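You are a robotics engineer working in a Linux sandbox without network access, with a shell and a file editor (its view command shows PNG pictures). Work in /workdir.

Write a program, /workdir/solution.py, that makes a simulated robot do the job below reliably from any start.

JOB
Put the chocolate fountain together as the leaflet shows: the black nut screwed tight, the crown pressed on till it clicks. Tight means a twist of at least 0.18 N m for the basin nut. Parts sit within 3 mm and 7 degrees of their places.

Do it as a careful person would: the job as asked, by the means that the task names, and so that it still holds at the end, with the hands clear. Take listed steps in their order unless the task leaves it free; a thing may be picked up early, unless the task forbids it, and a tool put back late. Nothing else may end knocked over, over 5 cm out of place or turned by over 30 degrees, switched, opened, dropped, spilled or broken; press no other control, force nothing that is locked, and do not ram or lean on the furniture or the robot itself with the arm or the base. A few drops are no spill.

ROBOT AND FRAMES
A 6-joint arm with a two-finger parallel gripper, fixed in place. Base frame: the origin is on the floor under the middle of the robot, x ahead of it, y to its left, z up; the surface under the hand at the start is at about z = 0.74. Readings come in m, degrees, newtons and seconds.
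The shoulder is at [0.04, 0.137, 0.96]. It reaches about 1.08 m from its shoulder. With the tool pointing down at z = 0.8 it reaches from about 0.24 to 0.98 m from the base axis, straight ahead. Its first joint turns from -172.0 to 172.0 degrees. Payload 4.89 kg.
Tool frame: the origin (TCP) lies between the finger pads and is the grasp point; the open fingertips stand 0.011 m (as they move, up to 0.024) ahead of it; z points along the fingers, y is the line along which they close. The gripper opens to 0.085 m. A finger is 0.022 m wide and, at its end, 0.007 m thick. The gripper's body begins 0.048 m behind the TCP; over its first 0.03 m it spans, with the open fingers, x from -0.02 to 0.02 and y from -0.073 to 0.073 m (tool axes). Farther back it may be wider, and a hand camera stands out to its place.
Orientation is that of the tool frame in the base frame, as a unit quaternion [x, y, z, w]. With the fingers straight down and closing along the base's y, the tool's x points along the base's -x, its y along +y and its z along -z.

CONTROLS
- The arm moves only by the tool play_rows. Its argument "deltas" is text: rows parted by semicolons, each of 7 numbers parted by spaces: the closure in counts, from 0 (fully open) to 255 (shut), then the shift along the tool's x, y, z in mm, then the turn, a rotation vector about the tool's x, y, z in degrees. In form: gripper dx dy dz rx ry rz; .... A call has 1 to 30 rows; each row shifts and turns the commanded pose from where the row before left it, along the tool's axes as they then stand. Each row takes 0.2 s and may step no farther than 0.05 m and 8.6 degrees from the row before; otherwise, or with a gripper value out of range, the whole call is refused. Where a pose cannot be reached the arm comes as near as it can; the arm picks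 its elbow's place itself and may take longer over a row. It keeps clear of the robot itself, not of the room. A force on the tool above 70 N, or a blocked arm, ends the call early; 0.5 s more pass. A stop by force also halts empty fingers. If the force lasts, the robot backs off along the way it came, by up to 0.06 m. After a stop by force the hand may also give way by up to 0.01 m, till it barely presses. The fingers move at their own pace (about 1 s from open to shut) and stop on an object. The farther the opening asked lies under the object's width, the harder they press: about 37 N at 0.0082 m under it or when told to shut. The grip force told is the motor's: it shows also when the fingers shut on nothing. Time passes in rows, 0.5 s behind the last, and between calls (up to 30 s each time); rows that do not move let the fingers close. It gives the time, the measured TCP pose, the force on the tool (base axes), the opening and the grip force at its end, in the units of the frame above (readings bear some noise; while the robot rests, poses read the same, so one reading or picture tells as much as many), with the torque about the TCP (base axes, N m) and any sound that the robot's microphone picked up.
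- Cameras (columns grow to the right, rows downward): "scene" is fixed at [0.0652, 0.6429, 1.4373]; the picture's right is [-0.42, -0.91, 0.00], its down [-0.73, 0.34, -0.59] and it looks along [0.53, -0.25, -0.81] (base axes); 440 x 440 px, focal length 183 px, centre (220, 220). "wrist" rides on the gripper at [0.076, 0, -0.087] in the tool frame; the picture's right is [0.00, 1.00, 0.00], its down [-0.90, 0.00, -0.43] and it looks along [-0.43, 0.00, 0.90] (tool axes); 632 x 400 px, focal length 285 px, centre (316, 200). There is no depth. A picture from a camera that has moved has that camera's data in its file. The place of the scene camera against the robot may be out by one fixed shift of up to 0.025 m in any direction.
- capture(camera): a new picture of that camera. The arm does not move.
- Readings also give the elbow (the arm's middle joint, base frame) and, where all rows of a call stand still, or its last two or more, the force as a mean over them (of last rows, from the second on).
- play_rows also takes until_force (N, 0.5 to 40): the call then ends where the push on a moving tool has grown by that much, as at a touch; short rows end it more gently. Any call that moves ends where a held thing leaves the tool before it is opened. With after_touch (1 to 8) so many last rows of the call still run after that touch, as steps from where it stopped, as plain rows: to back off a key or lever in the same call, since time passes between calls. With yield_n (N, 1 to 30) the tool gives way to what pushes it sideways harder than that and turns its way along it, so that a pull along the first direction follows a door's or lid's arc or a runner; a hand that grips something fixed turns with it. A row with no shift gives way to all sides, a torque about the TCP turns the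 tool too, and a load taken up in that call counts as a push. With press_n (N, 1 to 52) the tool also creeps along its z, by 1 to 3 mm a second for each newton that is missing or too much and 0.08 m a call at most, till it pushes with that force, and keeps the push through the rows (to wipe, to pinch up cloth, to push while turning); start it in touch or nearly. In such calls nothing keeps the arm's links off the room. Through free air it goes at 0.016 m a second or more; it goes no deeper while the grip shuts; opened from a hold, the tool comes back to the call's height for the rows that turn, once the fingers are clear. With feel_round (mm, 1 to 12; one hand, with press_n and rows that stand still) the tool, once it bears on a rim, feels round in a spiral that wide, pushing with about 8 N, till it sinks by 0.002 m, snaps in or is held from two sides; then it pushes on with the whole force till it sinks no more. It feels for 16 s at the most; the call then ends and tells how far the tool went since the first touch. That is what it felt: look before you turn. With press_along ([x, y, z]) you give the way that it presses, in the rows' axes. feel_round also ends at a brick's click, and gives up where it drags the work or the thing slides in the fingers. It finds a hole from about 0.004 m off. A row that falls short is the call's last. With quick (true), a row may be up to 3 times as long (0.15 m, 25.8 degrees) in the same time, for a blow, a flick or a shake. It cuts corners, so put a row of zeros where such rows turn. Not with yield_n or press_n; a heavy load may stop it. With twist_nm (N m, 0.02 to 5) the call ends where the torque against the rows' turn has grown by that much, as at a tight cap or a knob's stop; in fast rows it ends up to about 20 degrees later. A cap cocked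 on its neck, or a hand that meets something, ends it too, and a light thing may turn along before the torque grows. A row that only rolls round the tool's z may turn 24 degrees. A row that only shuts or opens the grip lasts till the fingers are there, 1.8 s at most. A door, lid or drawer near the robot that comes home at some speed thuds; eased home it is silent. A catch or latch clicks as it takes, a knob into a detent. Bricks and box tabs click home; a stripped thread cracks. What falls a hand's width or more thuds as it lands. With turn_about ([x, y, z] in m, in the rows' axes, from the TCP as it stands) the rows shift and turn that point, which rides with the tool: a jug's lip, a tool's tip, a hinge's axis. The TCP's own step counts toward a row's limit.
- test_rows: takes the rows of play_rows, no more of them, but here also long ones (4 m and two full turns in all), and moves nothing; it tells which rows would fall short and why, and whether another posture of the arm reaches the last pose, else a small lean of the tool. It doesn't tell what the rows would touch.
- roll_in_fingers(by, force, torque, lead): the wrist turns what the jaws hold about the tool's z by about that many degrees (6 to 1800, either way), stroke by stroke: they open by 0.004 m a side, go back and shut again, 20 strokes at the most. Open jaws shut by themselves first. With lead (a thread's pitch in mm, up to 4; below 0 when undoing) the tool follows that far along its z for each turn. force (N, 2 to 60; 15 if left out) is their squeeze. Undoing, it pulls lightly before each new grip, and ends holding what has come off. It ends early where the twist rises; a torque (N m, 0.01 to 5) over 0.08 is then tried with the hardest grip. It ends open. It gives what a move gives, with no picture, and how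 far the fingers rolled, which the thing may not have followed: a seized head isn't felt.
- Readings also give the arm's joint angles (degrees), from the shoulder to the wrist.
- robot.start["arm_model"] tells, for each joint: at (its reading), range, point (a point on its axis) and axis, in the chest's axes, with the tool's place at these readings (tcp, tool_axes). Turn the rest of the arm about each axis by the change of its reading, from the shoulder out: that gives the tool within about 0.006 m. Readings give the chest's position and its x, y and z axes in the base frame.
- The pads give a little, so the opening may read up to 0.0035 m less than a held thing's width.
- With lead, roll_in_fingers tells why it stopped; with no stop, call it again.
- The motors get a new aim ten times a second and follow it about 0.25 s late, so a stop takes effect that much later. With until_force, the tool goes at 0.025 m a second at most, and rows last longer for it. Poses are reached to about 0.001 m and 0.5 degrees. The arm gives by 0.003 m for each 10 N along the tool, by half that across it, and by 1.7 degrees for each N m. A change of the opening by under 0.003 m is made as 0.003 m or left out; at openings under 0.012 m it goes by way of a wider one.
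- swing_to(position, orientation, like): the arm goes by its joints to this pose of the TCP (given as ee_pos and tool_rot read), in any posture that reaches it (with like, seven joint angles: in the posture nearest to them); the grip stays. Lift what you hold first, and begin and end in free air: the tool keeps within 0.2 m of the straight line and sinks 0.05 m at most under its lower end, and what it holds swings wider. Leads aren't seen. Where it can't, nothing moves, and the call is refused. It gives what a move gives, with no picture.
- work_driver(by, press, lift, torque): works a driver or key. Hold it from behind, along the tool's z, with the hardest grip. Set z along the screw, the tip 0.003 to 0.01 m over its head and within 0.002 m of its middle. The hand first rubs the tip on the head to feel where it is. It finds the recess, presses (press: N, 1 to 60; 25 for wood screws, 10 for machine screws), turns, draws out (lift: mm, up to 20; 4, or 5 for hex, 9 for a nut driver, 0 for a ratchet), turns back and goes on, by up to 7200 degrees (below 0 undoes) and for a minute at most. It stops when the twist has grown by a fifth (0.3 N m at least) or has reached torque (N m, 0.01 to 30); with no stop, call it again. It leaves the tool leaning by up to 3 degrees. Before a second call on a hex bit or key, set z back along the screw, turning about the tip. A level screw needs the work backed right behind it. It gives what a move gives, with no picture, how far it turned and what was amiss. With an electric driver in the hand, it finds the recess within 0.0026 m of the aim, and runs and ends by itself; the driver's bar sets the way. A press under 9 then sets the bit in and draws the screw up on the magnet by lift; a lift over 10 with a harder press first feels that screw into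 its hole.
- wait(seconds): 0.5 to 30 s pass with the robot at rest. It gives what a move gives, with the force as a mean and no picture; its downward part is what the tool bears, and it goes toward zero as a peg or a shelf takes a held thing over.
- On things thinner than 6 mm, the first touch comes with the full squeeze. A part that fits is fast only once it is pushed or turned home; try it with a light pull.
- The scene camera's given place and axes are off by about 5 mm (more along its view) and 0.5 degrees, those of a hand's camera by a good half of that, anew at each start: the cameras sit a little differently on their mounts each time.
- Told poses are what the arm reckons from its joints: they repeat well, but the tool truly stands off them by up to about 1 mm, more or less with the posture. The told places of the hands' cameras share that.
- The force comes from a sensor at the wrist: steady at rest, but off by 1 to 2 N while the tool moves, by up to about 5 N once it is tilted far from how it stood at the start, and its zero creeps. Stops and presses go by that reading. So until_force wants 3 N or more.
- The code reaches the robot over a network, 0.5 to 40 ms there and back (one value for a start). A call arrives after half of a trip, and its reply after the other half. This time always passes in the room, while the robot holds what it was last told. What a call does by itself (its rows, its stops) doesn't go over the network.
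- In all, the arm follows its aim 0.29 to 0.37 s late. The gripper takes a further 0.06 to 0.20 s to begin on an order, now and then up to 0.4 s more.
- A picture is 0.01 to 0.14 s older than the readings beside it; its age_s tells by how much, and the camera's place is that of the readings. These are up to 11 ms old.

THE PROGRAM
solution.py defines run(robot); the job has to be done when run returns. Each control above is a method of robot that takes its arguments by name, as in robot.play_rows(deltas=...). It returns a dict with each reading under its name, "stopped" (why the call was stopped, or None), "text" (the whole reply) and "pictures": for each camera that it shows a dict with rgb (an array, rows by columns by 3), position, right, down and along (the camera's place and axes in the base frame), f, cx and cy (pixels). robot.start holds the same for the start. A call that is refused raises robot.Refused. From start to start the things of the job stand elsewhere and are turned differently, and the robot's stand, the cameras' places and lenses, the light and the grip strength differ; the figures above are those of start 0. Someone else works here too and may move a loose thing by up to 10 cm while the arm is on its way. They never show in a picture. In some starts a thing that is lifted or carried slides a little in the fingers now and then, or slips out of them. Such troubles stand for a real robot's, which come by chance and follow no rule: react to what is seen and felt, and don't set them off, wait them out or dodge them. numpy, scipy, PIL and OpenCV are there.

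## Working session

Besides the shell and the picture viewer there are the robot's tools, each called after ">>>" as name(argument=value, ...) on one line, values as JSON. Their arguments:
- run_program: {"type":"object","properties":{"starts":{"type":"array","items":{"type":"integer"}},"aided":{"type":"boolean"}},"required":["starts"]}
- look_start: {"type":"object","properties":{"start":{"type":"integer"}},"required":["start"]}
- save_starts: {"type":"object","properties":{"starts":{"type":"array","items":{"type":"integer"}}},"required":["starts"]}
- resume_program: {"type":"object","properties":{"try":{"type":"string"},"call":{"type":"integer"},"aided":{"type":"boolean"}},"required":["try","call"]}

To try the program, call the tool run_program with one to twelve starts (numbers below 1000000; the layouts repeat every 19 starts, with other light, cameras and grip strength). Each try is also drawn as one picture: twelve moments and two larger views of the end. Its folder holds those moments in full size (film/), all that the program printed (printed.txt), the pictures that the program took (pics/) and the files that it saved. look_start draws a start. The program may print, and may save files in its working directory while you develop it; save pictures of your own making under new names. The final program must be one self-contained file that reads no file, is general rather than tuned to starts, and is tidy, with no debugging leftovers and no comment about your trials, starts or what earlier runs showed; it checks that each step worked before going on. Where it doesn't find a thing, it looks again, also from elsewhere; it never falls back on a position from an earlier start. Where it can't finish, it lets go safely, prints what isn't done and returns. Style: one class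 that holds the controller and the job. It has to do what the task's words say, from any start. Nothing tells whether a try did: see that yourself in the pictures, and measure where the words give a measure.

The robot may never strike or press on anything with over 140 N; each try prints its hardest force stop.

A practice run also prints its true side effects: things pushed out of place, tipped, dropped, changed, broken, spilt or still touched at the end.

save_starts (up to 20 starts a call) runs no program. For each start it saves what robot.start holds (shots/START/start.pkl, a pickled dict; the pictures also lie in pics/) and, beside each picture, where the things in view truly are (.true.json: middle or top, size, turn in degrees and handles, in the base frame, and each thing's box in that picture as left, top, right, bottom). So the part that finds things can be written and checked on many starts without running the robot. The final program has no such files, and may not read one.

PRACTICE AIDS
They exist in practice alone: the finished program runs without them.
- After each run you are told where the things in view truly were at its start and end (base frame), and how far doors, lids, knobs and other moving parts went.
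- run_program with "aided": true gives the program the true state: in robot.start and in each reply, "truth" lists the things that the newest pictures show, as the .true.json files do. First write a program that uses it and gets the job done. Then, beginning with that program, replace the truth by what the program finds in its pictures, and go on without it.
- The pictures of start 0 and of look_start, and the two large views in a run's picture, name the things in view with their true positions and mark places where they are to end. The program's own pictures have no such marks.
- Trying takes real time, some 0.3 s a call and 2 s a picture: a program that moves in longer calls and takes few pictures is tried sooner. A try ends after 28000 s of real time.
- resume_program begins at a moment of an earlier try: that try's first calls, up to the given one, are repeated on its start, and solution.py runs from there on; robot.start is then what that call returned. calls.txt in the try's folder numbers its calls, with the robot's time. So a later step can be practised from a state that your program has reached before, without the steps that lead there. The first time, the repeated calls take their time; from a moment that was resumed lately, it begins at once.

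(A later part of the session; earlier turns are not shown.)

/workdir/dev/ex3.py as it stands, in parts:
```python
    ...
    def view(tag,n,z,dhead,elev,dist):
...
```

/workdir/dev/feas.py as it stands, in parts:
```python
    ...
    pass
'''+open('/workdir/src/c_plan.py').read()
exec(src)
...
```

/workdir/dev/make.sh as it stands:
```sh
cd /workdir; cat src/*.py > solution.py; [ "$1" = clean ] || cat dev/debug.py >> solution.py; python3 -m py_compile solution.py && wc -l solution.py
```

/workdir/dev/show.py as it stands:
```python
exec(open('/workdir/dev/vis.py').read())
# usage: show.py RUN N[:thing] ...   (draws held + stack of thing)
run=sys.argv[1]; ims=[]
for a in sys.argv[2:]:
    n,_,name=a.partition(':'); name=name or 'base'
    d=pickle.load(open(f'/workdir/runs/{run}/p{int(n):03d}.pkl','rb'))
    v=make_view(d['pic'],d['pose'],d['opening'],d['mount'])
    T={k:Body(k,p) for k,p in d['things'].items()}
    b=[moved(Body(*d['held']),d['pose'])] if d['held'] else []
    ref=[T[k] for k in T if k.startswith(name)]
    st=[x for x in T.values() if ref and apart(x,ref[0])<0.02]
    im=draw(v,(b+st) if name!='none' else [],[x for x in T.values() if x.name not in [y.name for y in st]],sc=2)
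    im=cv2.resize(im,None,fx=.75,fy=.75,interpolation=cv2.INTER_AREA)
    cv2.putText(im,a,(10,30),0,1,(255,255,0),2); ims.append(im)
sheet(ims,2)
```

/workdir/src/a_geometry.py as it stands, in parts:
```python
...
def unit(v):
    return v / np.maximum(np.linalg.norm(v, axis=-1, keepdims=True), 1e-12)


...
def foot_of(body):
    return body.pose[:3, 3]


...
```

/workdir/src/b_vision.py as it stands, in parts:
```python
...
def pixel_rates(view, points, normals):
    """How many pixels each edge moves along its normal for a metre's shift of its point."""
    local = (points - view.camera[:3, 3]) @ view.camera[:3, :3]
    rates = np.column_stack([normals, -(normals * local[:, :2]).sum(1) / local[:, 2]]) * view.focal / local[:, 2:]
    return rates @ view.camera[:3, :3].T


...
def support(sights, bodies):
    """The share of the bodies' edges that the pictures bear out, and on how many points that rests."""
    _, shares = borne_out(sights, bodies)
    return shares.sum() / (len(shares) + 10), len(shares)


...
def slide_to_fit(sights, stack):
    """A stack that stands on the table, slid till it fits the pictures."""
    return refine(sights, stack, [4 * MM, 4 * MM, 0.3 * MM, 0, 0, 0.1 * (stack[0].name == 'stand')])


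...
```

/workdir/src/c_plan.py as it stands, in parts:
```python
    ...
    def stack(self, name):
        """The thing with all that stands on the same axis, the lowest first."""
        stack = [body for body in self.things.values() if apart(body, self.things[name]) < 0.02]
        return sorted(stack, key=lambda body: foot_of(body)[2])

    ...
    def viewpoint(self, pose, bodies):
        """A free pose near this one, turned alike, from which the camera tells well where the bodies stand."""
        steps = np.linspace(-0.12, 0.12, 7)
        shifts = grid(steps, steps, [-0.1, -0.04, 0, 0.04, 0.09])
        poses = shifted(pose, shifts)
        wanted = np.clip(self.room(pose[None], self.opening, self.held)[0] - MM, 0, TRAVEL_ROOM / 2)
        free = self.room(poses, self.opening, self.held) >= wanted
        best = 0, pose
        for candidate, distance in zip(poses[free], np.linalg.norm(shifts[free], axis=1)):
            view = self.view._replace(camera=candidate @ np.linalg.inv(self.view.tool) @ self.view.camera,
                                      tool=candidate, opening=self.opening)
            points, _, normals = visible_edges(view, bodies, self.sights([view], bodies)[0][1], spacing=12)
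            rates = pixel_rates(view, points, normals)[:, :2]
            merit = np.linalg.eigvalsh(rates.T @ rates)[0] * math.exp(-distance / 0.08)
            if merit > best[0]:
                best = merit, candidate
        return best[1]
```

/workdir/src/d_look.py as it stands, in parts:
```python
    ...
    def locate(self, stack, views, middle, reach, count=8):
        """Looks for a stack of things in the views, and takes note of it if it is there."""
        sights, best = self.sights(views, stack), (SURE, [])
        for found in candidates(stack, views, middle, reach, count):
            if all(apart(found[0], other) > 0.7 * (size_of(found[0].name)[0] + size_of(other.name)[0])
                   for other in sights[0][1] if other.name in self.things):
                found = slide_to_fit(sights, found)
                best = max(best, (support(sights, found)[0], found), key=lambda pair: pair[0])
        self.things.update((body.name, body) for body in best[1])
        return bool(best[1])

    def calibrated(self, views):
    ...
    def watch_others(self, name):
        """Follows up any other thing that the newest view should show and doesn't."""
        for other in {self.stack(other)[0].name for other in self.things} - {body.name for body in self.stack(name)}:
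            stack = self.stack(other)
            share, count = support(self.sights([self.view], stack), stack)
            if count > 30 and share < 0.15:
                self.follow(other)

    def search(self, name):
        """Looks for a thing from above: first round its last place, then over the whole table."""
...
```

>>> run_program(starts=[1,2,3,5,6,7], aided=true)

```text
start 1: the program ran to its end; ended at 517 s after 227 calls; force stops 0; side effects: none; picture: runs/017_start1/film.png
truly, at the start (base frame, m): fountain base middle [0.755, -0.069, 0.788], turned -123.0 degrees; fountain basin middle [0.676, 0.134, 0.761], turned 128.0 degrees; fountain tower middle [0.828, 0.218, 0.819], turned -139.0 degrees; white auger middle [1.13, -0.069, 0.835], turned -136.0 degrees; large fountain tier middle [0.866, -0.229, 0.761], turned 15.0 degrees; medium fountain tier middle [0.95, -0.023, 0.758], turned -144.0 degrees; small fountain tier middle [0.794, 0.355, 0.756], turned -144.0 degrees; basin nut middle [1.057, -0.129, 0.746], turned -168.0 degrees; fountain crown middle [0.827, 0.062, 0.756], turned -14.0 degrees; pink box lid flap middle [0.389, 0.233, 0.741], turned to 0.0 degrees (shut 90.0, open 0.0); pink box left lid wing middle [0.387, 0.372, 0.741], turned to 0.0 degrees (shut 90.0, open 0.0); pink box lid middle [0.316, 0.306, 0.741], turned to 0.0 degrees (shut 90.0, open 0.0); pink box right lid wing middle [0.25, 0.235, 0.741], turned to 0.0 degrees (shut 90.0, open 0.0); pink box back wall middle [0.241, 0.381, 0.741], turned to -0.0 degrees (shut 90.0, open 0.0); pink box left back ear middle [0.316, 0.457, 0.741], turned to 0.0 degrees (shut 90.0, open 0.0); pink box right back ear middle [0.165, 0.306, 0.741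], turned to 0.0 degrees (shut 90.0, open 0.0)
truly, at the end (base frame, m): fountain base middle [0.754, -0.069, 0.788], turned -127.0 degrees; fountain basin middle [0.758, -0.071, 0.836], turned 111.0 degrees; fountain tower middle [0.758, -0.07, 0.897], turned -162.0 degrees; white auger middle [0.757, -0.071, 0.908], turned -151.0 degrees; large fountain tier middle [0.758, -0.071, 0.869], turned -24.0 degrees; medium fountain tier middle [0.758, -0.071, 0.907], turned -76.0 degrees; small fountain tier middle [0.758, -0.071, 0.943], turned -175.0 degrees; fountain crown middle [0.758, -0.07, 0.982], turned 46.0 degrees
truly, parts that move: pink box lid flap turns from 90 (shut) to 0 (open) degrees: 0 at the start, 0 to 0 on the way, 0 at the end; pink box left lid wing turns from 90 (shut) to 0 (open) degrees: 0 at the start, 0 to 0 on the way, 0 at the end; pink box lid turns from 90 (shut) to 0 (open) degrees: 0 at the start, 0 to 0 on the way, 0 at the end; pink box right lid wing turns from 90 (shut) to 0 (open) degrees: 0 at the start, 0 to 0 on the way, 0 at the end; pink box back wall turns from 90 (shut) to 0 (open) degrees: -0 at the start, -0 to -0 on the way, -0 at the end; pink box left back ear turns from 90 (shut) to 0 (open) degrees: 0 at the start, 0 to 0 on the way, 0 at the end; pink box right back ear turns from 90 (shut) to 0 (open) degrees: 0 at the start, 0 to 0 on the way, 0 at the end
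The basin is in place.
The nut is in place.
The tower is in place.
The auger is in place.
The large tier is in place.
The medium tier is in place.
The small tier is in place.
The crown is in place.

start 2: the program ran to its end; ended at 512 s after 221 calls; force stops 0; side effects: none; picture: runs/017_start2/film.png
truly, at the start (base frame, m): fountain base middle [0.555, 0.533, 0.788], turned -5.0 degrees; fountain basin middle [0.342, 0.505, 0.761], turned -18.0 degrees; fountain tower middle [0.356, 0.662, 0.819], turned -64.0 degrees; white auger middle [0.806, 0.686, 0.835], turned -62.0 degrees; large fountain tier middle [0.744, 0.517, 0.761], turned -111.0 degrees; medium fountain tier middle [0.666, 0.71, 0.758], turned -98.0 degrees; small fountain tier middle [0.531, 0.711, 0.756], turned -43.0 degrees; basin nut middle [0.567, 0.391, 0.746], turned 109.0 degrees; fountain crown middle [0.27, 0.774, 0.756], turned -18.0 degrees
truly, at the end (base frame, m): fountain base middle [0.554, 0.533, 0.788], turned -13.0 degrees; fountain basin middle [0.555, 0.537, 0.836], turned -40.0 degrees; fountain tower middle [0.554, 0.537, 0.897], turned -79.0 degrees; white auger middle [0.554, 0.536, 0.908], turned -62.0 degrees; large fountain tier middle [0.554, 0.537, 0.869], turned -141.0 degrees; medium fountain tier middle [0.554, 0.537, 0.908], turned -32.0 degrees; small fountain tier middle [0.554, 0.537, 0.942], turned 9.0 degrees; fountain crown middle [0.554, 0.537, 0.982], turned -47.0 degrees
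truly, parts that move: pink box lid flap turns from 90 (shut) to 0 (open) degrees: 0 at the start, 0 to 0 on the way, 0 at the end; pink box left lid wing turns from 90 (shut) to 0 (open) degrees: 0 at the start, 0 to 0 on the way, 0 at the end; pink box lid turns from 90 (shut) to 0 (open) degrees: 0 at the start, 0 to 0 on the way, 0 at the end; pink box right lid wing turns from 90 (shut) to 0 (open) degrees: 0 at the start, 0 to 0 on the way, 0 at the end; pink box left back ear turns from 90 (shut) to 0 (open) degrees: 0 at the start, 0 to 0 on the way, 0 at the end; pink box back wall turns from 90 (shut) to 0 (open) degrees: -0 at the start, -0 to -0 on the way, -0 at the end
The basin is in place.
The nut is in place.
The tower is in place.
The auger is in place.
The large tier is in place.
The medium tier is in place.
The small tier is in place.
The crown is in place.

start 3: the program ran to its end; ended at 529 s after 250 calls; force stops 0; side effects: none; picture: runs/017_start3/film.png
truly, at the start (base frame, m): fountain base middle [0.47, 0.525, 0.788], turned 3.0 degrees; fountain basin middle [0.245, 0.456, 0.761], turned 99.0 degrees; fountain tower middle [0.238, 0.873, 0.819], turned -166.0 degrees; white auger middle [0.756, 0.656, 0.835], turned -104.0 degrees; large fountain tier middle [0.729, 0.49, 0.761], turned -41.0 degrees; medium fountain tier middle [0.612, 0.667, 0.758], turned -87.0 degrees; small fountain tier middle [0.448, 0.69, 0.756], turned -122.0 degrees; basin nut middle [0.584, 0.415, 0.746], turned -119.0 degrees; fountain crown middle [0.322, 0.669, 0.756], turned 131.0 degrees; pink box lid flap middle [0.01, 0.39, 0.741], turned to 0.0 degrees (shut 90.0, open 0.0); pink box left lid wing middle [-0.089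, 0.487, 0.741], turned to 0.0 degrees (shut 90.0, open 0.0); pink box lid middle [-0.092, 0.39, 0.741], turned to 0.0 degrees (shut 90.0, open 0.0); pink box right lid wing middle [-0.089, 0.293, 0.741], turned to 0.0 degrees (shut 90.0, open 0.0); pink box right back ear middle [-0.2, 0.283, 0.741], turned to 0.0 degrees (shut 90.0, open 0.0)
truly, at the end (base frame, m): fountain base middle [0.469, 0.524, 0.788], turned -3.0 degrees; fountain basin middle [0.469, 0.527, 0.836], turned 70.0 degrees; fountain tower middle [0.468, 0.528, 0.897], turned 168.0 degrees; white auger middle [0.469, 0.528, 0.908], turned -101.0 degrees; large fountain tier middle [0.468, 0.528, 0.869], turned -41.0 degrees; medium fountain tier middle [0.468, 0.528, 0.907], turned -160.0 degrees; small fountain tier middle [0.468, 0.528, 0.943], turned -115.0 degrees; fountain crown middle [0.468, 0.528, 0.982], turned 112.0 degrees
truly, parts that move: pink box lid flap turns from 90 (shut) to 0 (open) degrees: 0 at the start, 0 to 0 on the way, 0 at the end; pink box left lid wing turns from 90 (shut) to 0 (open) degrees: 0 at the start, 0 to 0 on the way, 0 at the end; pink box lid turns from 90 (shut) to 0 (open) degrees: 0 at the start, 0 to 0 on the way, 0 at the end; pink box right lid wing turns from 90 (shut) to 0 (open) degrees: 0 at the start, 0 to 0 on the way, 0 at the end; pink box right back ear turns from 90 (shut) to 0 (open) degrees: 0 at the start, 0 to 0 on the way, 0 at the end; pink box left back ear turns from 90 (shut) to 0 (open) degrees: 0 at the start, 0 to 0 on the way, 0 at the end; pink box back wall turns from 90 (shut) to 0 (open) degrees: -0 at the start, -0 to -0 on the way, -0 at the end
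Trouble: the basin slipped out of the fingers.
The basin is in place.
The nut is in place.
The tower is in place.
The auger is in place.
The large tier is in place.
Trouble: the medium tier slipped out of the fingers.
The medium tier is in place.
The small tier is in place.
The crown is in place.

start 5: the program ran to its end; ended at 522 s after 226 calls; force stops 0; side effects: none; picture: runs/017_start5/film.png
truly, at the start (base frame, m): fountain base middle [0.383, 0.553, 0.788], turned 1.0 degrees; fountain basin middle [0.134, 0.558, 0.761], turned -120.0 degrees; fountain tower middle [0.052, 0.796, 0.819], turned -43.0 degrees; white auger middle [0.592, 0.679, 0.835], turned -70.0 degrees; large fountain tier middle [0.576, 0.471, 0.761], turned -4.0 degrees; medium fountain tier middle [0.473, 0.708, 0.758], turned -86.0 degrees; small fountain tier middle [0.326, 0.717, 0.756], turned -96.0 degrees; basin nut middle [0.686, 0.726, 0.746], turned -64.0 degrees; fountain crown middle [0.14, 0.728, 0.756], turned -86.0 degrees; pink box left lid wing middle [-0.189, 0.487, 0.741], turned to 0.0 degrees (shut 90.0, open 0.0); pink box lid middle [-0.192, 0.39, 0.741], turned to 0.0 degrees (shut 90.0, open 0.0); pink box lid flap middle [-0.09, 0.39, 0.741], turned to 0.0 degrees (shut 90.0, open 0.0); pink box left back ear middle [-0.3, 0.497, 0.741], turned to 0.0 degrees (shut 90.0, open 0.0); pink box back wall middle [-0.299, 0.39, 0.741], turned to -0.0 degrees (shut 90.0, open 0.0); pink box right lid wing middle [-0.189, 0.293, 0.741], turned to 0.0 degrees (shut 90.0, open 0.0); pink box right back ear middle [-0.3, 0.283, 0.741], turned to 0.0 degrees (shut 90.0, open 0.0)
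truly, at the end (base frame, m): fountain base middle [0.383, 0.553, 0.788], turned 1.0 degrees; fountain basin middle [0.383, 0.557, 0.836], turned -146.0 degrees; fountain tower middle [0.383, 0.556, 0.897], turned -82.0 degrees; white auger middle [0.382, 0.555, 0.908], turned -70.0 degrees; large fountain tier middle [0.384, 0.556, 0.869], turned 3.0 degrees; medium fountain tier middle [0.383, 0.556, 0.908], turned -12.0 degrees; small fountain tier middle [0.383, 0.557, 0.943], turned -148.0 degrees; fountain crown middle [0.383, 0.556, 0.982], turned -117.0 degrees
truly, parts that move: pink box left lid wing turns from 90 (shut) to 0 (open) degrees: 0 at the start, 0 to 0 on the way, 0 at the end; pink box lid turns from 90 (shut) to 0 (open) degrees: 0 at the start, 0 to 0 on the way, 0 at the end; pink box lid flap turns from 90 (shut) to 0 (open) degrees: 0 at the start, 0 to 0 on the way, 0 at the end; pink box left back ear turns from 90 (shut) to 0 (open) degrees: 0 at the start, 0 to 0 on the way, 0 at the end; pink box back wall turns from 90 (shut) to 0 (open) degrees: -0 at the start, -0 to -0 on the way, -0 at the end; pink box right lid wing turns from 90 (shut) to 0 (open) degrees: 0 at the start, 0 to 0 on the way, 0 at the end; pink box right back ear turns from 90 (shut) to 0 (open) degrees: 0 at the start, 0 to 0 on the way, 0 at the end
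The basin is in place.
The nut is in place.
The tower is in place.
The auger is in place.
The large tier is in place.
The medium tier is in place.
The small tier is in place.
The crown is in place.

start 6: the program ran to its end; ended at 527 s after 223 calls; force stops 0; side effects: none; picture: runs/017_start6/film.png
truly, at the start (base frame, m): fountain base middle [0.392, 0.601, 0.788], turned -179.0 degrees; fountain basin middle [0.176, 0.618, 0.761], turned 178.0 degrees; fountain tower middle [0.509, 0.591, 0.819], turned -15.0 degrees; white auger middle [0.724, 0.742, 0.835], turned -98.0 degrees; large fountain tier middle [0.705, 0.593, 0.761], turned -160.0 degrees; medium fountain tier middle [0.518, 0.745, 0.758], turned -88.0 degrees; small fountain tier middle [0.32, 0.747, 0.756], turned 2.0 degrees; basin nut middle [0.593, 0.446, 0.746], turned -32.0 degrees; fountain crown middle [0.111, 0.798, 0.756], turned -114.0 degrees; pink box left lid wing middle [-0.139, 0.537, 0.741], turned to 0.0 degrees (shut 90.0, open 0.0); pink box lid flap middle [-0.04, 0.44, 0.741], turned to 0.0 degrees (shut 90.0, open 0.0); pink box lid middle [-0.142, 0.44, 0.741], turned to 0.0 degrees (shut 90.0, open 0.0); pink box left back ear middle [-0.25, 0.547, 0.741], turned to 0.0 degrees (shut 90.0, open 0.0); pink box right lid wing middle [-0.139, 0.343, 0.741], turned to 0.0 degrees (shut 90.0, open 0.0); pink box back wall middle [-0.249, 0.44, 0.741], turned to -0.0 degrees (shut 90.0, open 0.0); pink box right back ear middle [-0.25, 0.333, 0.741], turned to 0.0 degrees (shut 90.0, open 0.0)
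truly, at the end (base frame, m): fountain base middle [0.392, 0.601, 0.788], turned 179.0 degrees; fountain basin middle [0.392, 0.598, 0.836], turned 161.0 degrees; fountain tower middle [0.393, 0.599, 0.897], turned 37.0 degrees; white auger middle [0.392, 0.598, 0.908], turned -83.0 degrees; large fountain tier middle [0.393, 0.599, 0.869], turned -152.0 degrees; medium fountain tier middle [0.393, 0.598, 0.908], turned -156.0 degrees; small fountain tier middle [0.393, 0.599, 0.942], turned 99.0 degrees; fountain crown middle [0.393, 0.599, 0.982], turned -137.0 degrees
truly, parts that move: pink box left lid wing turns from 90 (shut) to 0 (open) degrees: 0 at the start, 0 to 0 on the way, 0 at the end; pink box lid flap turns from 90 (shut) to 0 (open) degrees: 0 at the start, 0 to 0 on the way, 0 at the end; pink box lid turns from 90 (shut) to 0 (open) degrees: 0 at the start, 0 to 0 on the way, 0 at the end; pink box left back ear turns from 90 (shut) to 0 (open) degrees: 0 at the start, 0 to 0 on the way, 0 at the end; pink box right lid wing turns from 90 (shut) to 0 (open) degrees: 0 at the start, 0 to 0 on the way, 0 at the end; pink box back wall turns from 90 (shut) to 0 (open) degrees: -0 at the start, -0 to -0 on the way, -0 at the end; pink box right back ear turns from 90 (shut) to 0 (open) degrees: 0 at the start, 0 to 0 on the way, 0 at the end; pink box right side turns from 90 (shut) to 0 (open) degrees: -0 at the start, -0 to -0 on the way, -0 at the end
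The basin is in place.
The nut is in place.
The tower is in place.
The auger is in place.
The large tier is in place.
The medium tier is in place.
The small tier is in place.
The crown is in place.

start 7: the program ran to its end; ended at 541 s after 235 calls; force stops 0; side effects: none; picture: runs/017_start7/film.png
truly, at the start (base frame, m): fountain base middle [0.483, 0.542, 0.788], turned 126.0 degrees; fountain basin middle [0.193, 0.504, 0.761], turned -173.0 degrees; fountain tower middle [0.183, 0.843, 0.819], turned 58.0 degrees; white auger middle [0.669, 0.704, 0.835], turned -113.0 degrees; large fountain tier middle [0.693, 0.566, 0.761], turned -87.0 degrees; medium fountain tier middle [0.534, 0.713, 0.758], turned 8.0 degrees; small fountain tier middle [0.206, 0.672, 0.756], turned -160.0 degrees; basin nut middle [0.566, 0.323, 0.746], turned 79.0 degrees; fountain crown middle [0.032, 0.628, 0.756], turned -128.0 degrees; pink box lid flap middle [-0.04, 0.39, 0.741], turned to 0.0 degrees (shut 90.0, open 0.0)
truly, at the end (base frame, m): fountain base middle [0.483, 0.542, 0.788], turned 120.0 degrees; fountain basin middle [0.481, 0.541, 0.836], turned 175.0 degrees; fountain tower middle [0.481, 0.541, 0.897], turned 23.0 degrees; white auger middle [0.481, 0.54, 0.908], turned -114.0 degrees; large fountain tier middle [0.481, 0.541, 0.869], turned -117.0 degrees; medium fountain tier middle [0.481, 0.541, 0.908], turned 68.0 degrees; small fountain tier middle [0.481, 0.541, 0.942], turned 172.0 degrees; fountain crown middle [0.481, 0.541, 0.982], turned -173.0 degrees
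truly, parts that move: pink box lid flap turns from 90 (shut) to 0 (open) degrees: 0 at the start, 0 to 0 on the way, 0 at the end; pink box left lid wing turns from 90 (shut) to 0 (open) degrees: 0 at the start, 0 to 0 on the way, 0 at the end; pink box lid turns from 90 (shut) to 0 (open) degrees: 0 at the start, 0 to 0 on the way, 0 at the end; pink box left back ear turns from 90 (shut) to 0 (open) degrees: 0 at the start, 0 to 0 on the way, 0 at the end; pink box back wall turns from 90 (shut) to 0 (open) degrees: -0 at the start, -0 to -0 on the way, -0 at the end; pink box left side turns from 90 (shut) to 0 (open) degrees: 0 at the start, 0 to 0 on the way, 0 at the end
Trouble: the basin slipped out of the fingers.
The basin is in place.
The nut is in place.
The tower is in place.
The auger is in place.
The large tier is in place.
The medium tier is in place.
The small tier is in place.
The crown is in place.
```

```bash
cd /workdir && cat > dev/odd.py <<'E'
import sys,re,glob
import numpy as np
for run in sorted(sum([glob.glob(f'/workdir/runs/{a}*') for a in sys.argv[1:]],[])):
    out=[];cur='';lines=open(run+'/log.txt').read().split('\n');touch=0
    for l in lines:
        s=re.sub(r' +',' ',l.strip()).replace('the force on the tool changed by as much as was aske','touch').replace('whereabouts','w').replace('stopped in row','row')
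        if s.startswith('install'): cur=s[8:].split(' c')[0]
        if s.startswith('lower'): touch=0
        odd=False
        if s.startswith('!'):
            if 'touch' in s: touch+=1; odd=touch>1 and not (cur=='crown') or 'thud' in s
            else: odd=not('twist at the wrist rose' in s or 'torque grew' in s or "snap" in s)
        elif s.startswith('w '):
            g=re.search(r'g([\d.]+) d([\d.]+) a([\d.]+)',s)
            errs=[np.abs(np.array(e.split(),float)).max() for e in re.findall(r'err\[([^\]]*)\]',s)]
            odd=' there ' not in s or (errs and max(errs)>2.4) or (g and (0<float(g[1])<.45 or float(g[2])>2.5 or float(g[3])>3.5))
            m=re.search(r' ([\d.]+)/(\d+)',s)
            odd=odd or float(m[1])<.42
        elif s.startswith('measure_seat'): odd='True' not in s.split('lost')[0] or float(re.search(r' ([\d.]+)/',s)[1])<.4
        elif s.startswith(('EXC','locate','search','set_down','find_lost','-> False','Traceback','END')): odd=True
        if odd: out.append(f' [{cur[:5]}] '+s[:165])
    print(run.split('/')[-1]); print('\n'.join(out))
E
python3 dev/odd.py 017
```

```text
017_start1
 [basin] w p16 base there 0.77/282 err[-1.1 -1.1 -1. ] | g0.73 d4.2 a2.5 rel[ 43.7 -78.6 33.7] err[-0.9 -1.2 -2.3] tilt 2/2
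 [basin] ! c41 row 11: the force on the tool changed by as much as was ask F [0.9, -0.5, -2.5] Tz -0.02 gap 0.0064
 [basin] w p18 base there 0.69/136 err[-1.4 -1. -1.2] | g0.68 d0.4 a0.6 rel[ 0.2 -0.7 -0.6] err[-1.5 -0.3 -2.7] tilt 1/1
 [nut] w p23 base there 0.75/703 err[ 0.2 -1.6 -2. ] | g0.84 d0.4 a0.2 rel[-0.7 -0.1 27.3] err[ 0. -0.3 -2.9] tilt 0/0
 [nut] ! c66 row 4: touch F [0.2, -0.5, -0.2] Tz 0.0 gap 0.0332
 [nut] w p26 base there 0.77/684 err[ 0.2 -1.6 -1.8] | g0.84 d0.0 a0.1 rel[-0.3 -0. 10.3] err[-0.5 -1.3 -2.6] tilt 1/1
 [nut] ! c69 row 8: touch F [0.6, -1.0, 0.1] Tz 0.02 gap 0.0332
 [tower] locate tower False
 [tower] w p32 tower there 0.18/61 err[-0.4 -0.8 -1.9]
 [tower] w p33 tower there 0.72/341 err[-0.2 -0.5 -2.9]
 [tower] w p34 tower there 0.77/428 err[-0.3 -0.9 -2.7]
 [tower] w p35 base there 0.82/262 err[ 0.3 -1.1 -1.1] | g0.74 d0.9 a0.4 rel[-0.1 0.3 33.5] err[-0.6 -0.9 -3.6] tilt 1/0
 [tower] w p36 base there 0.83/267 err[ 0.5 -0.9 -1.7] | g0.74 d0.0 a0.0 rel[-0.3 -0.6 34.5] err[-0.3 -0.3 -3.2] tilt 0/0
 [tower] ! c106 row 10: the force on the tool changed by as much as was ask F [0.7, 0.1, 0.2] Tz 0.01 gap 0.0308
 [tower] w p37 base there 0.81/287 err[ 0.4 -0.9 -1.7] | g0.73 d0.0 a0.3 rel[-0.5 0.7 -0.8] err[-0.1 -0.3 -3.5] tilt 0/0
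 [auger] w p39 auger there 0.69/122 err[ 0.1 -0.5 -3. ]
 [auger] w p40 auger there 0.67/47 err[-0.1 -0.4 -2.9]
 [auger] w p41 auger there 0.79/142 err[ 0. -0.5 -3.2]
 [auger] w p42 base there 0.85/106 err[ 1.5 -0.6 -1. ] | g0.60 d0.3 a0.2 rel[38.7 40.6 70.5] err[ 1.1 -1.1 -2.5] tilt 0/0
 [auger] w p43 base hidden 0.00/0 err[ 1.5 -0.6 -1. ] | g0.72 d0.1 a0.1 rel[ -0.3 -0.2 171.8] err[ 0.8 -1.1 -3.2] tilt 0/0
 [auger] ! c129 row 17: the force on the tool changed by as much as was ask F [1.3, -1.5, 2.6] Tz 0.13 gap 0.0124
 [auger] w p44 base there 0.68/524 err[ 1.5 -0.7 -1.1] | g0.00 d0.0 a0.0 rel[ 0.7 -0.7 -0.7] err[ 1.3 -1.6 -2.8] tilt 0/0
 [large] w p46 large tier there 0.84/373 err[ 0.9 -0.9 -2.6]
 [large] w p47 large tier there 0.74/314 err[ 1.3 -0.5 -2.5]
 [large] locate stand True [ 0.998 -0.144 0.738]
 [large] ! c152 row 17: the force on the tool changed by as much as was ask F [0.9, -1.4, 1.7] Tz 0.11 gap 0.0504
 [mediu] locate stand False
 [mediu] locate stand False
 [mediu] locate stand False
 [mediu] locate stand True [ 0.952 -0.157 0.738]
 [mediu] locate stand True [ 1.006 -0.146 0.738]
 [mediu] ! c175 row 16: the force on the tool changed by as much as was ask F [1.4, -1.5, 2.0] Tz 0.11 gap 0.0452
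 [mediu] w p59 base there 0.70/534 err[ 2.6 -1.1 -1.6]
 [small] ! c198 row 17: the force on the tool changed by as much as was ask F [1.3, -0.1, 1.0] Tz -0.01 gap 0.0388
 [small] w p65 base there 0.76/596 err[ 1. -1. -1.5] | g0.73 d0.2 a0.8 rel[-0.4 0.4 -0.3] err[-0.8 -0.6 -2.7] tilt 1/1
 [small] locate stand True [ 1.127 -0.069 0.738]
 [crown] locate base False
 [crown] w p70 base there 0.73/586 err[ 1. -0.8 -1.7] | g0.77 d0.2 a0.3 rel[ 40.8 -41.1 6. ] err[ 0.1 -0.6 -2.7] tilt 0/0
 [crown] END c227 t517 ['basin', 'nut', 'tower', 'auger', 'large tier', 'medium tier', 'small tier', 'crown']
017_start2
 [basin] ! c39 row 12: the force on the tool changed by as much as was ask F [0.3, -0.2, -1.1] Tz 0.05 gap 0.0043
 [tower] ! c98 row 11: the force on the tool changed by as much as was ask F [0.0, -0.5, -0.1] Tz 0.01 gap 0.0307
 [tower] locate large tier False
 [auger] ! c121 row 16: the force on the tool changed by as much as was ask F [0.3, -0.1, 0.7] Tz 0.08 gap 0.0128
 [auger] measure_seat auger True 0.35/24 lost False err[-0.1 -0.2 0.6] tilt 0/0
 [large] locate stand True [0.701 0.64 0.74 ]
 [large] ! c144 row 16: the force on the tool changed by as much as was ask F [1.1, -0.5, 0.5] Tz 0.18 gap 0.0513
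 [mediu] locate base False
 [mediu] locate stand False
 [mediu] locate base False
 [mediu] locate stand False
 [mediu] locate stand False
 [mediu] ! c167 row 17: the force on the tool changed by as much as was ask F [0.7, -1.1, 0.1] Tz 0.16 gap 0.0447
 [small] locate stand True [0.806 0.685 0.74 ]
 [small] locate stand False
 [small] locate stand False
 [small] ! c190 row 16: the force on the tool changed by as much as was ask F [0.3, 0.3, 0.6] Tz 0.08 gap 0.0391
 [crown] ! c213 row 14: the force on the tool changed by as much as was ask F [-0.5, -0.2, 1.0] Tz 0.02 gap 0.0557
 [crown] END c221 t512 ['basin', 'nut', 'tower', 'auger', 'large tier', 'medium tier', 'small tier', 'crown']
017_start3
 [basin] ! c34 row 8: the held thing left the tool; the commanded pose is thud F [0.8, 1.1, 0.6] Tz -0.04 gap 0.0
 [basin] EXC put_on RuntimeError('the basin slipped out of the fingers')
 [basin] find_lost basin c34 t80
 [basin] search basin c36 t82
 [basin] locate basin True [0.309 0.482 0.741]
 [basin] w p19 base there 0.81/255 err[ 0.2 -0. 1.2] | g0.64 d6.2 a1.7 rel[84.6 5. 38.7] err[ 0. -0.1 1.9] tilt 2/1
 [basin] ! c55 row 11: the force on the tool changed by as much as was ask F [0.4, 0.2, -0.4] Tz 0.03 gap 0.0051
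 [tower] ! c114 row 11: the force on the tool changed by as much as was ask F [1.3, 0.1, 0.8] Tz 0.02 gap 0.0304
 [auger] ! c137 row 16: the force on the tool changed by as much as was ask F [2.0, -0.4, 0.3] Tz 0.04 gap 0.0127
 [large] ! c160 row 17: the force on the tool changed by as much as was ask F [2.4, -0.3, -1.5] Tz 0.1 gap 0.05
 [large] w p53 base there 0.63/608 err[-2.5 -0.5 1.5]
 [mediu] ! c176 row 6: the held thing left the tool; the commanded pose is F [-0.3, -2.6, -0.4] Tz -0.16 gap 0.0272
 [mediu] EXC pick RuntimeError('the medium tier slipped out of the fingers')
 [mediu] find_lost medium tier c176 t393
 [mediu] search medium tier c178 t396
 [mediu] locate medium tier True [0.616 0.663 0.741]
 [mediu] ! c198 row 16: the force on the tool changed by as much as was ask F [2.7, 0.9, -0.9] Tz 0.05 gap 0.0441
 [small] ! c221 row 16: the force on the tool changed by as much as was ask F [-1.6, 0.0, 1.8] Tz 0.1 gap 0.0391
 [crown] END c250 t529 ['basin', 'nut', 'tower', 'auger', 'large tier', 'medium tier', 'small tier', 'crown']
017_start5
 [basin] w p17 base there 0.78/272 err[ 0.2 -0.1 -0.4] | g0.79 d6.0 a2.9 rel[76. -3.3 35. ] err[-0.1 -0.1 -1.4] tilt 3/3
 [basin] ! c43 row 12: the force on the tool changed by as much as was ask F [0.4, -0.8, -2.0] Tz 0.01 gap 0.0049
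 [tower] ! c103 row 10: the force on the tool changed by as much as was ask F [0.0, -1.1, 0.1] Tz 0.01 gap 0.0308
 [auger] ! c126 row 16: the force on the tool changed by as much as was ask F [0.2, -0.7, 0.1] Tz -0.01 gap 0.0128
 [auger] measure_seat auger True 0.36/21 lost False err[ 1.4 1.9 -2.2] tilt 0/0
 [large] ! c149 row 17: the force on the tool changed by as much as was ask F [2.2, -1.5, 1.6] Tz 0.32 gap 0.0504
 [mediu] ! c172 row 15: the force on the tool changed by as much as was ask F [-0.4, 1.0, 0.8] Tz 0.17 gap 0.0445
 [small] ! c195 row 17: the force on the tool changed by as much as was ask F [-1.1, -0.5, -0.2] Tz 0.04 gap 0.038
 [crown] locate stand False
 [crown] ! c218 row 14: the force on the tool changed by as much as was ask F [-0.7, -0.8, 0.8] Tz 0.01 gap 0.0547
 [crown] END c226 t522 ['basin', 'nut', 'tower', 'auger', 'large tier', 'medium tier', 'small tier', 'crown']
017_start6
 [basin] w p17 base there 0.61/97 err[ 0.4 -0.2 -0.3] | g0.73 d3.4 a2.4 rel[-2.2 2. 34.8] err[ 0. -0.7 -0.5] tilt 2/2
 [basin] ! c43 row 11: the force on the tool changed by as much as was ask F [1.3, 0.0, 0.0] Tz -0.03 gap 0.0044
 [nut] w p26 base there 0.87/488 err[ 0.2 -0.6 -0.6] | g0.39 d0.1 a0.2 rel[-0.4 -0.1 0.4] err[-0.1 -0.6 -0.4] tilt 0/0
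 [tower] ! c102 row 11: the force on the tool changed by as much as was ask F [-0.2, 0.1, 1.9] Tz 0.01 gap 0.03
 [auger] w p41 base there 0.54/154 err[ 1.5 0.4 -1.3] | g0.69 d1.5 a0.1 rel[ 0.9 0.9 170.8] err[ 0.9 1.2 -2.5] tilt 0/0
 [auger] w p42 base there 0.57/159 err[ 0.9 0. -0.3] | g0.71 d0.3 a0.0 rel[ -0.2 0.7 170.7] err[ 1.1 1.4 -2.7] tilt 0/0
 [auger] ! c125 row 17: the force on the tool changed by as much as was ask F [0.5, 1.5, 1.0] Tz -0.05 gap 0.0126
 [auger] w p43 base there 0.70/576 err[ 0.9 -0. -0.6] | g0.00 d0.0 a0.0 rel[ 0.7 1.4 -1.2] err[ 1.3 0.8 -2.8] tilt 0/0
 [large] ! c148 row 17: the force on the tool changed by as much as was ask F [2.2, 2.1, 1.8] Tz 0.02 gap 0.0511
 [mediu] locate base False
 [mediu] w p55 base there 0.39/217 err[ 0.8 0.4 -0.4] | g0.69 d0.4 a0.2 rel[79.2 38.8 82.4] err[ 0. -0.9 -1.1] tilt 0/0
 [mediu] ! c171 row 17: the force on the tool changed by as much as was ask F [2.4, 1.3, 1.1] Tz 0.1 gap 0.0451
 [small] ! c194 row 17: the force on the tool changed by as much as was ask F [1.1, 0.9, 1.2] Tz -0.01 gap 0.0385
 [crown] END c223 t527 ['basin', 'nut', 'tower', 'auger', 'large tier', 'medium tier', 'small tier', 'crown']
017_start7
 [basin] ! c34 row 8: the held thing left the tool; the commanded pose is F [0.1, 0.3, -0.3] Tz 0.02 gap 0.0
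 [basin] EXC put_on RuntimeError('the basin slipped out of the fingers')
 [basin] find_lost basin c34 t84
 [basin] search basin c36 t87
 [basin] locate basin True [0.28 0.544 0.74 ]
 [basin] w p19 base there 0.75/243 err[0.3 0.1 0.2] | g0.76 d4.1 a0.3 rel[77.5 -1.7 37.4] err[ 0.2 -0.6 -0.5] tilt 1/0
 [basin] ! c55 row 11: the force on the tool changed by as much as was ask F [0.3, 0.4, -1.1] Tz 0.01 gap 0.0044
 [tower] w p36 base there 0.73/255 err[ 0.6 1. -0.6] | g0.58 d4.9 a0.4 rel[-0.3 -1.8 29.1] err[ 0. 0.5 -2.5] tilt 1/0
 [tower] ! c114 row 10: the force on the tool changed by as much as was ask F [-0.9, 0.3, 0.1] Tz 0.04 gap 0.03
 [auger] ! c137 row 17: the force on the tool changed by as much as was ask F [0.1, 0.9, 0.8] Tz 0.03 gap 0.0129
 [large] ! c160 row 17: the force on the tool changed by as much as was ask F [1.6, 0.7, 0.5] Tz 0.11 gap 0.0511
 [mediu] locate base False
 [mediu] ! c183 row 16: the force on the tool changed by as much as was ask F [1.8, 1.5, 1.1] Tz 0.05 gap 0.0451
 [small] ! c206 row 17: the force on the tool changed by as much as was ask F [0.4, -0.1, 0.4] Tz 0.03 gap 0.0381
 [crown] locate stand False
 [crown] END c235 t541 ['basin', 'nut', 'tower', 'auger', 'large tier', 'medium tier', 'small tier', 'crown']
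```

```bash
cd /workdir && export OMP_NUM_THREADS=1 && grep -n -A1 "locate" runs/017_start1/log.txt | grep -o "locate.*\|whereabouts p[0-9]*" | tr '\n' ' '; echo;  grep -n -A1 "locate" runs/017_start2/log.txt | grep -o "locate.*\|whereabouts p[0-9]*" | tr '\n' ' '; head -1 runs/017_start1/log.txt | cut -c1-330; python3 dev/show.py 017_start1 32:tower 48:stand 69:base 53:stand; cp dev/m.png dev/m1.png
```

```text
locate tower False   whereabouts p32 locate stand True [ 0.998 -0.144  0.738]  whereabouts p49 locate stand False   whereabouts p53 locate stand False   whereabouts p54 locate stand False   whereabouts p55 locate stand True [ 0.952 -0.157  0.738]  whereabouts p56 locate stand True [ 1.006 -0.146  0.738]  whereabouts p57 locate stand True [ 1.127 -0.069  0.738]  whereabouts p66 locate base False   whereabouts p69 
locate large tier False   whereabouts p35 locate stand True [0.701 0.64  0.74 ]  whereabouts p47 locate base False   locate stand False   whereabouts p50 locate base False   locate stand False   whereabouts p51 locate stand False   whereabouts p52 locate stand True [0.806 0.685 0.74 ]  whereabouts p57 locate stand False   whereabouts p60 locate stand False   whereabouts p61 survey p12 mount [ 76.3  -2.6 -80. ] table 0.7385 fixtures 2 bas[-1.  -0.9 -0.9] bas[-0.5 -0.7 -1.1] lar[-0.6 -0.6 -1.6] tow[-0.4 -0.8 -1.9] med[-1.4 -0.8 -1.2] cro[-0.4 -0.5 -1.7] sma[-0.9 -1.4 -1. ] nut[-1.7 -1.  -1. ] sta[-1.7 -0.4 -1.6] aug[-1.7 -0.4 -1.9] (30.6s)
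```

View /workdir/dev/m1.png

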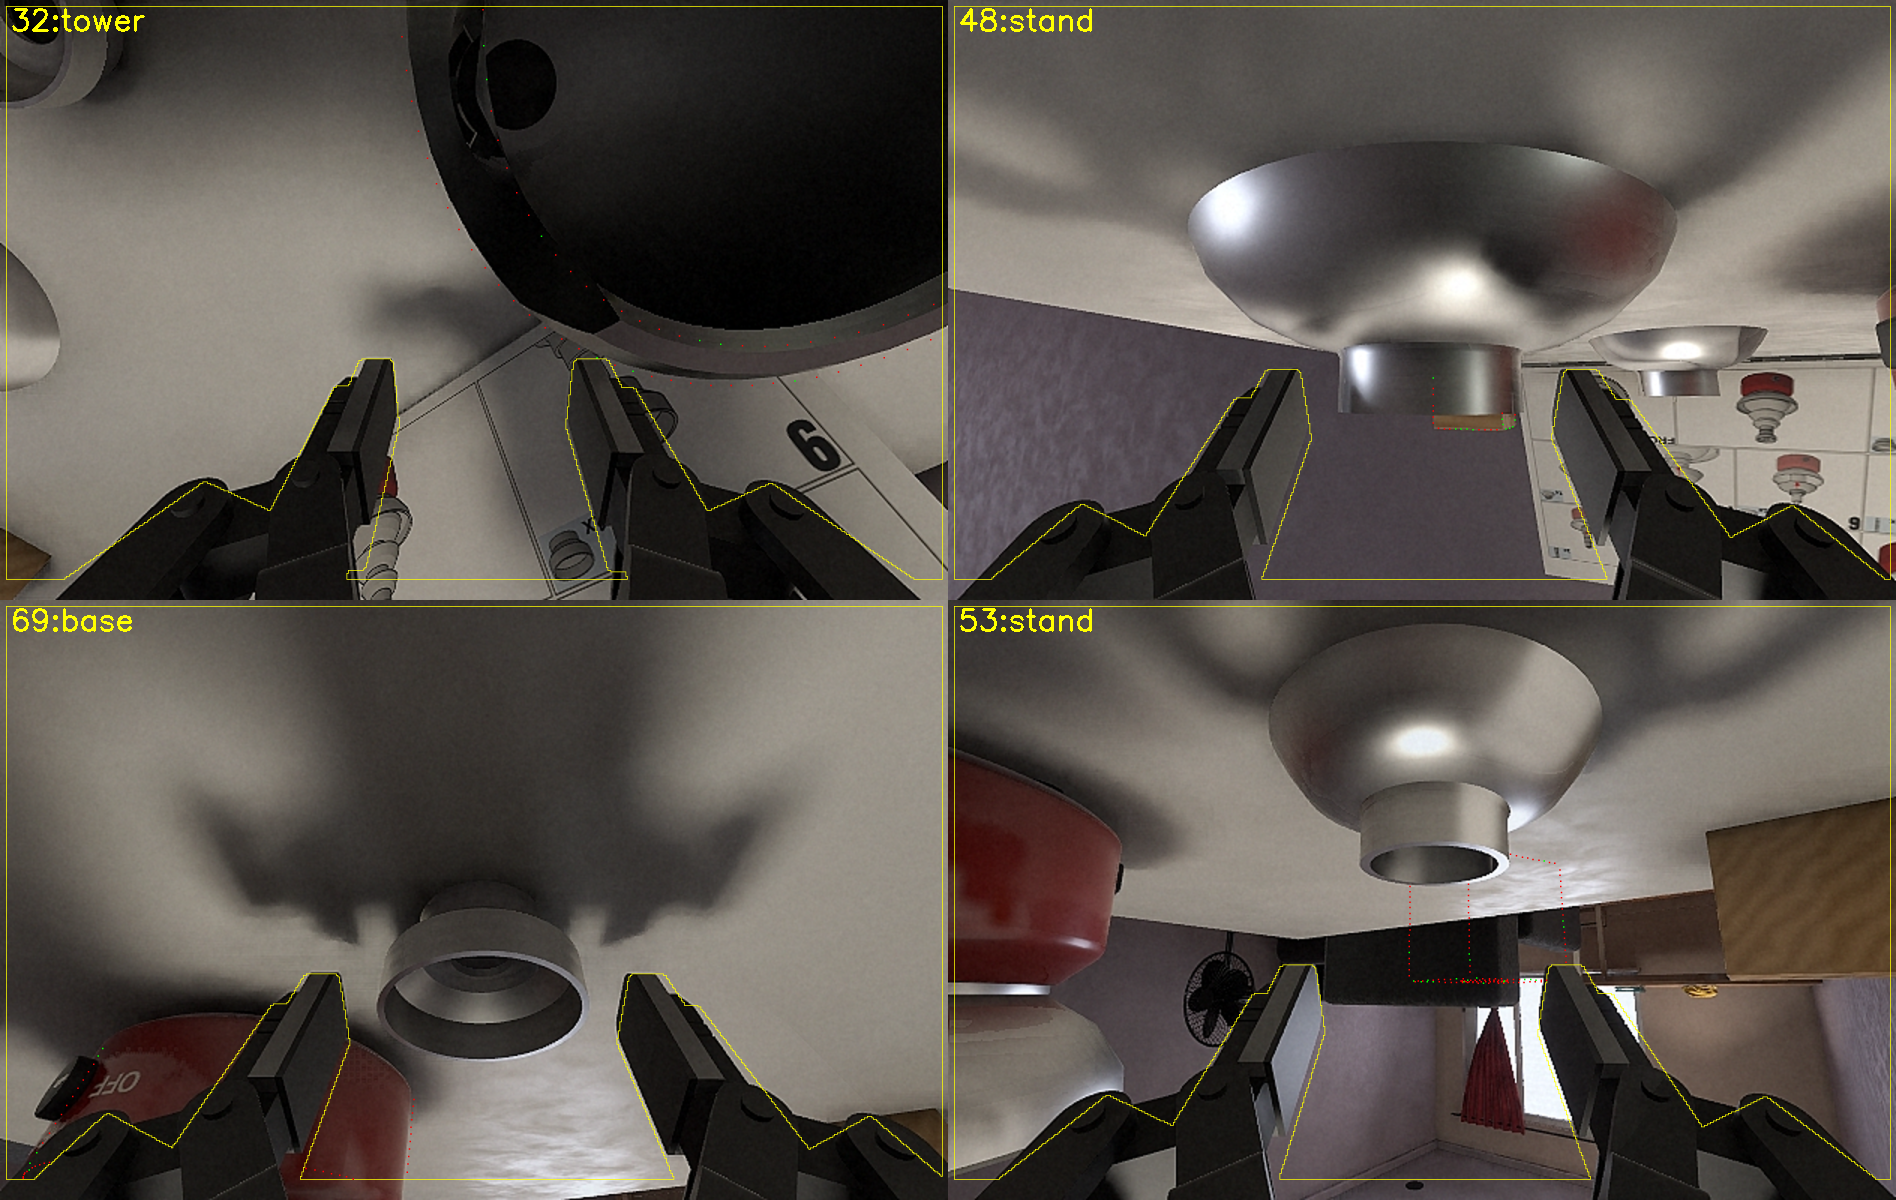

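```bash
cd /workdir && export OMP_NUM_THREADS=1 && python3 - <<'E'
def sub(f,a,b,c=1):
    s=open(f).read(); assert s.count(a)>=1,(f,a); open(f,'w').write(s.replace(a,b,c))
sub('src/c_plan.py',"""            rates = pixel_rates(view, points, normals)[:, :2]
""","""            depths = np.linalg.norm(points - view.camera[:3, 3], axis=1, keepdims=True)
            rates = pixel_rates(view, points, normals)[:, :2] * np.minimum(depths / 0.12, 1) ** 3
""")
sub('src/d_look.py',"""            if count > 30 and share < 0.15:
""","""            steep = unit(self.view.camera[:3, 3] - foot_of(stack[0]))[2] > 0.6
            if steep and count > 50 and share < 0.12:
""")
sub('src/d_look.py',"""                found = slide_to_fit(sights, found)
                best = max(best, (support(sights, found)[0], found), key=lambda pair: pair[0])
""","""                found = slide_to_fit(sights, found)
                share, count = support(sights, found)
                if share > best[0] and count > 40:
                    best = share, found
""")
sub('dev/odd.py',"s=re.sub(r' +',' ',l.strip()).replace('the force on the tool changed by as much as was aske','touch')","s=re.sub('the force on the tool changed by as much as was ask[ed]*','touch',re.sub(r' +',' ',l.strip()))")
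sub('dev/odd.py',"max(errs)>2.4","max(errs)>3.4")
sub('dev/odd.py',"'Traceback','END'","'Traceback'")
sub('dev/odd.py',"print(run.split('/')[-1]);","print(run.split('/')[-1],lines[-2][:16],lines[-2].count(',')+1);")
sub('dev/odd.py',"odd=' there ' not in s or","odd=(' there ' not in s and not(cur=='auger' and 'hidden' in s)) or")
sub('dev/odd.py',"odd=odd or float(m[1])<.42","odd=odd or (float(m[1])<.42 and 'hidden' not in s)")
sub('dev/odd.py',"float(g[2])>2.5 or float(g[3])>3.5","float(g[2])>(2.5 if cur!='basin' else 7) or float(g[3])>3.5")
sub('dev/odd.py',"[1])<.4\n","[1])<(.4 if cur!='auger' else .33)\n")
E
bash dev/make.sh
```

```text
1373 solution.py
```

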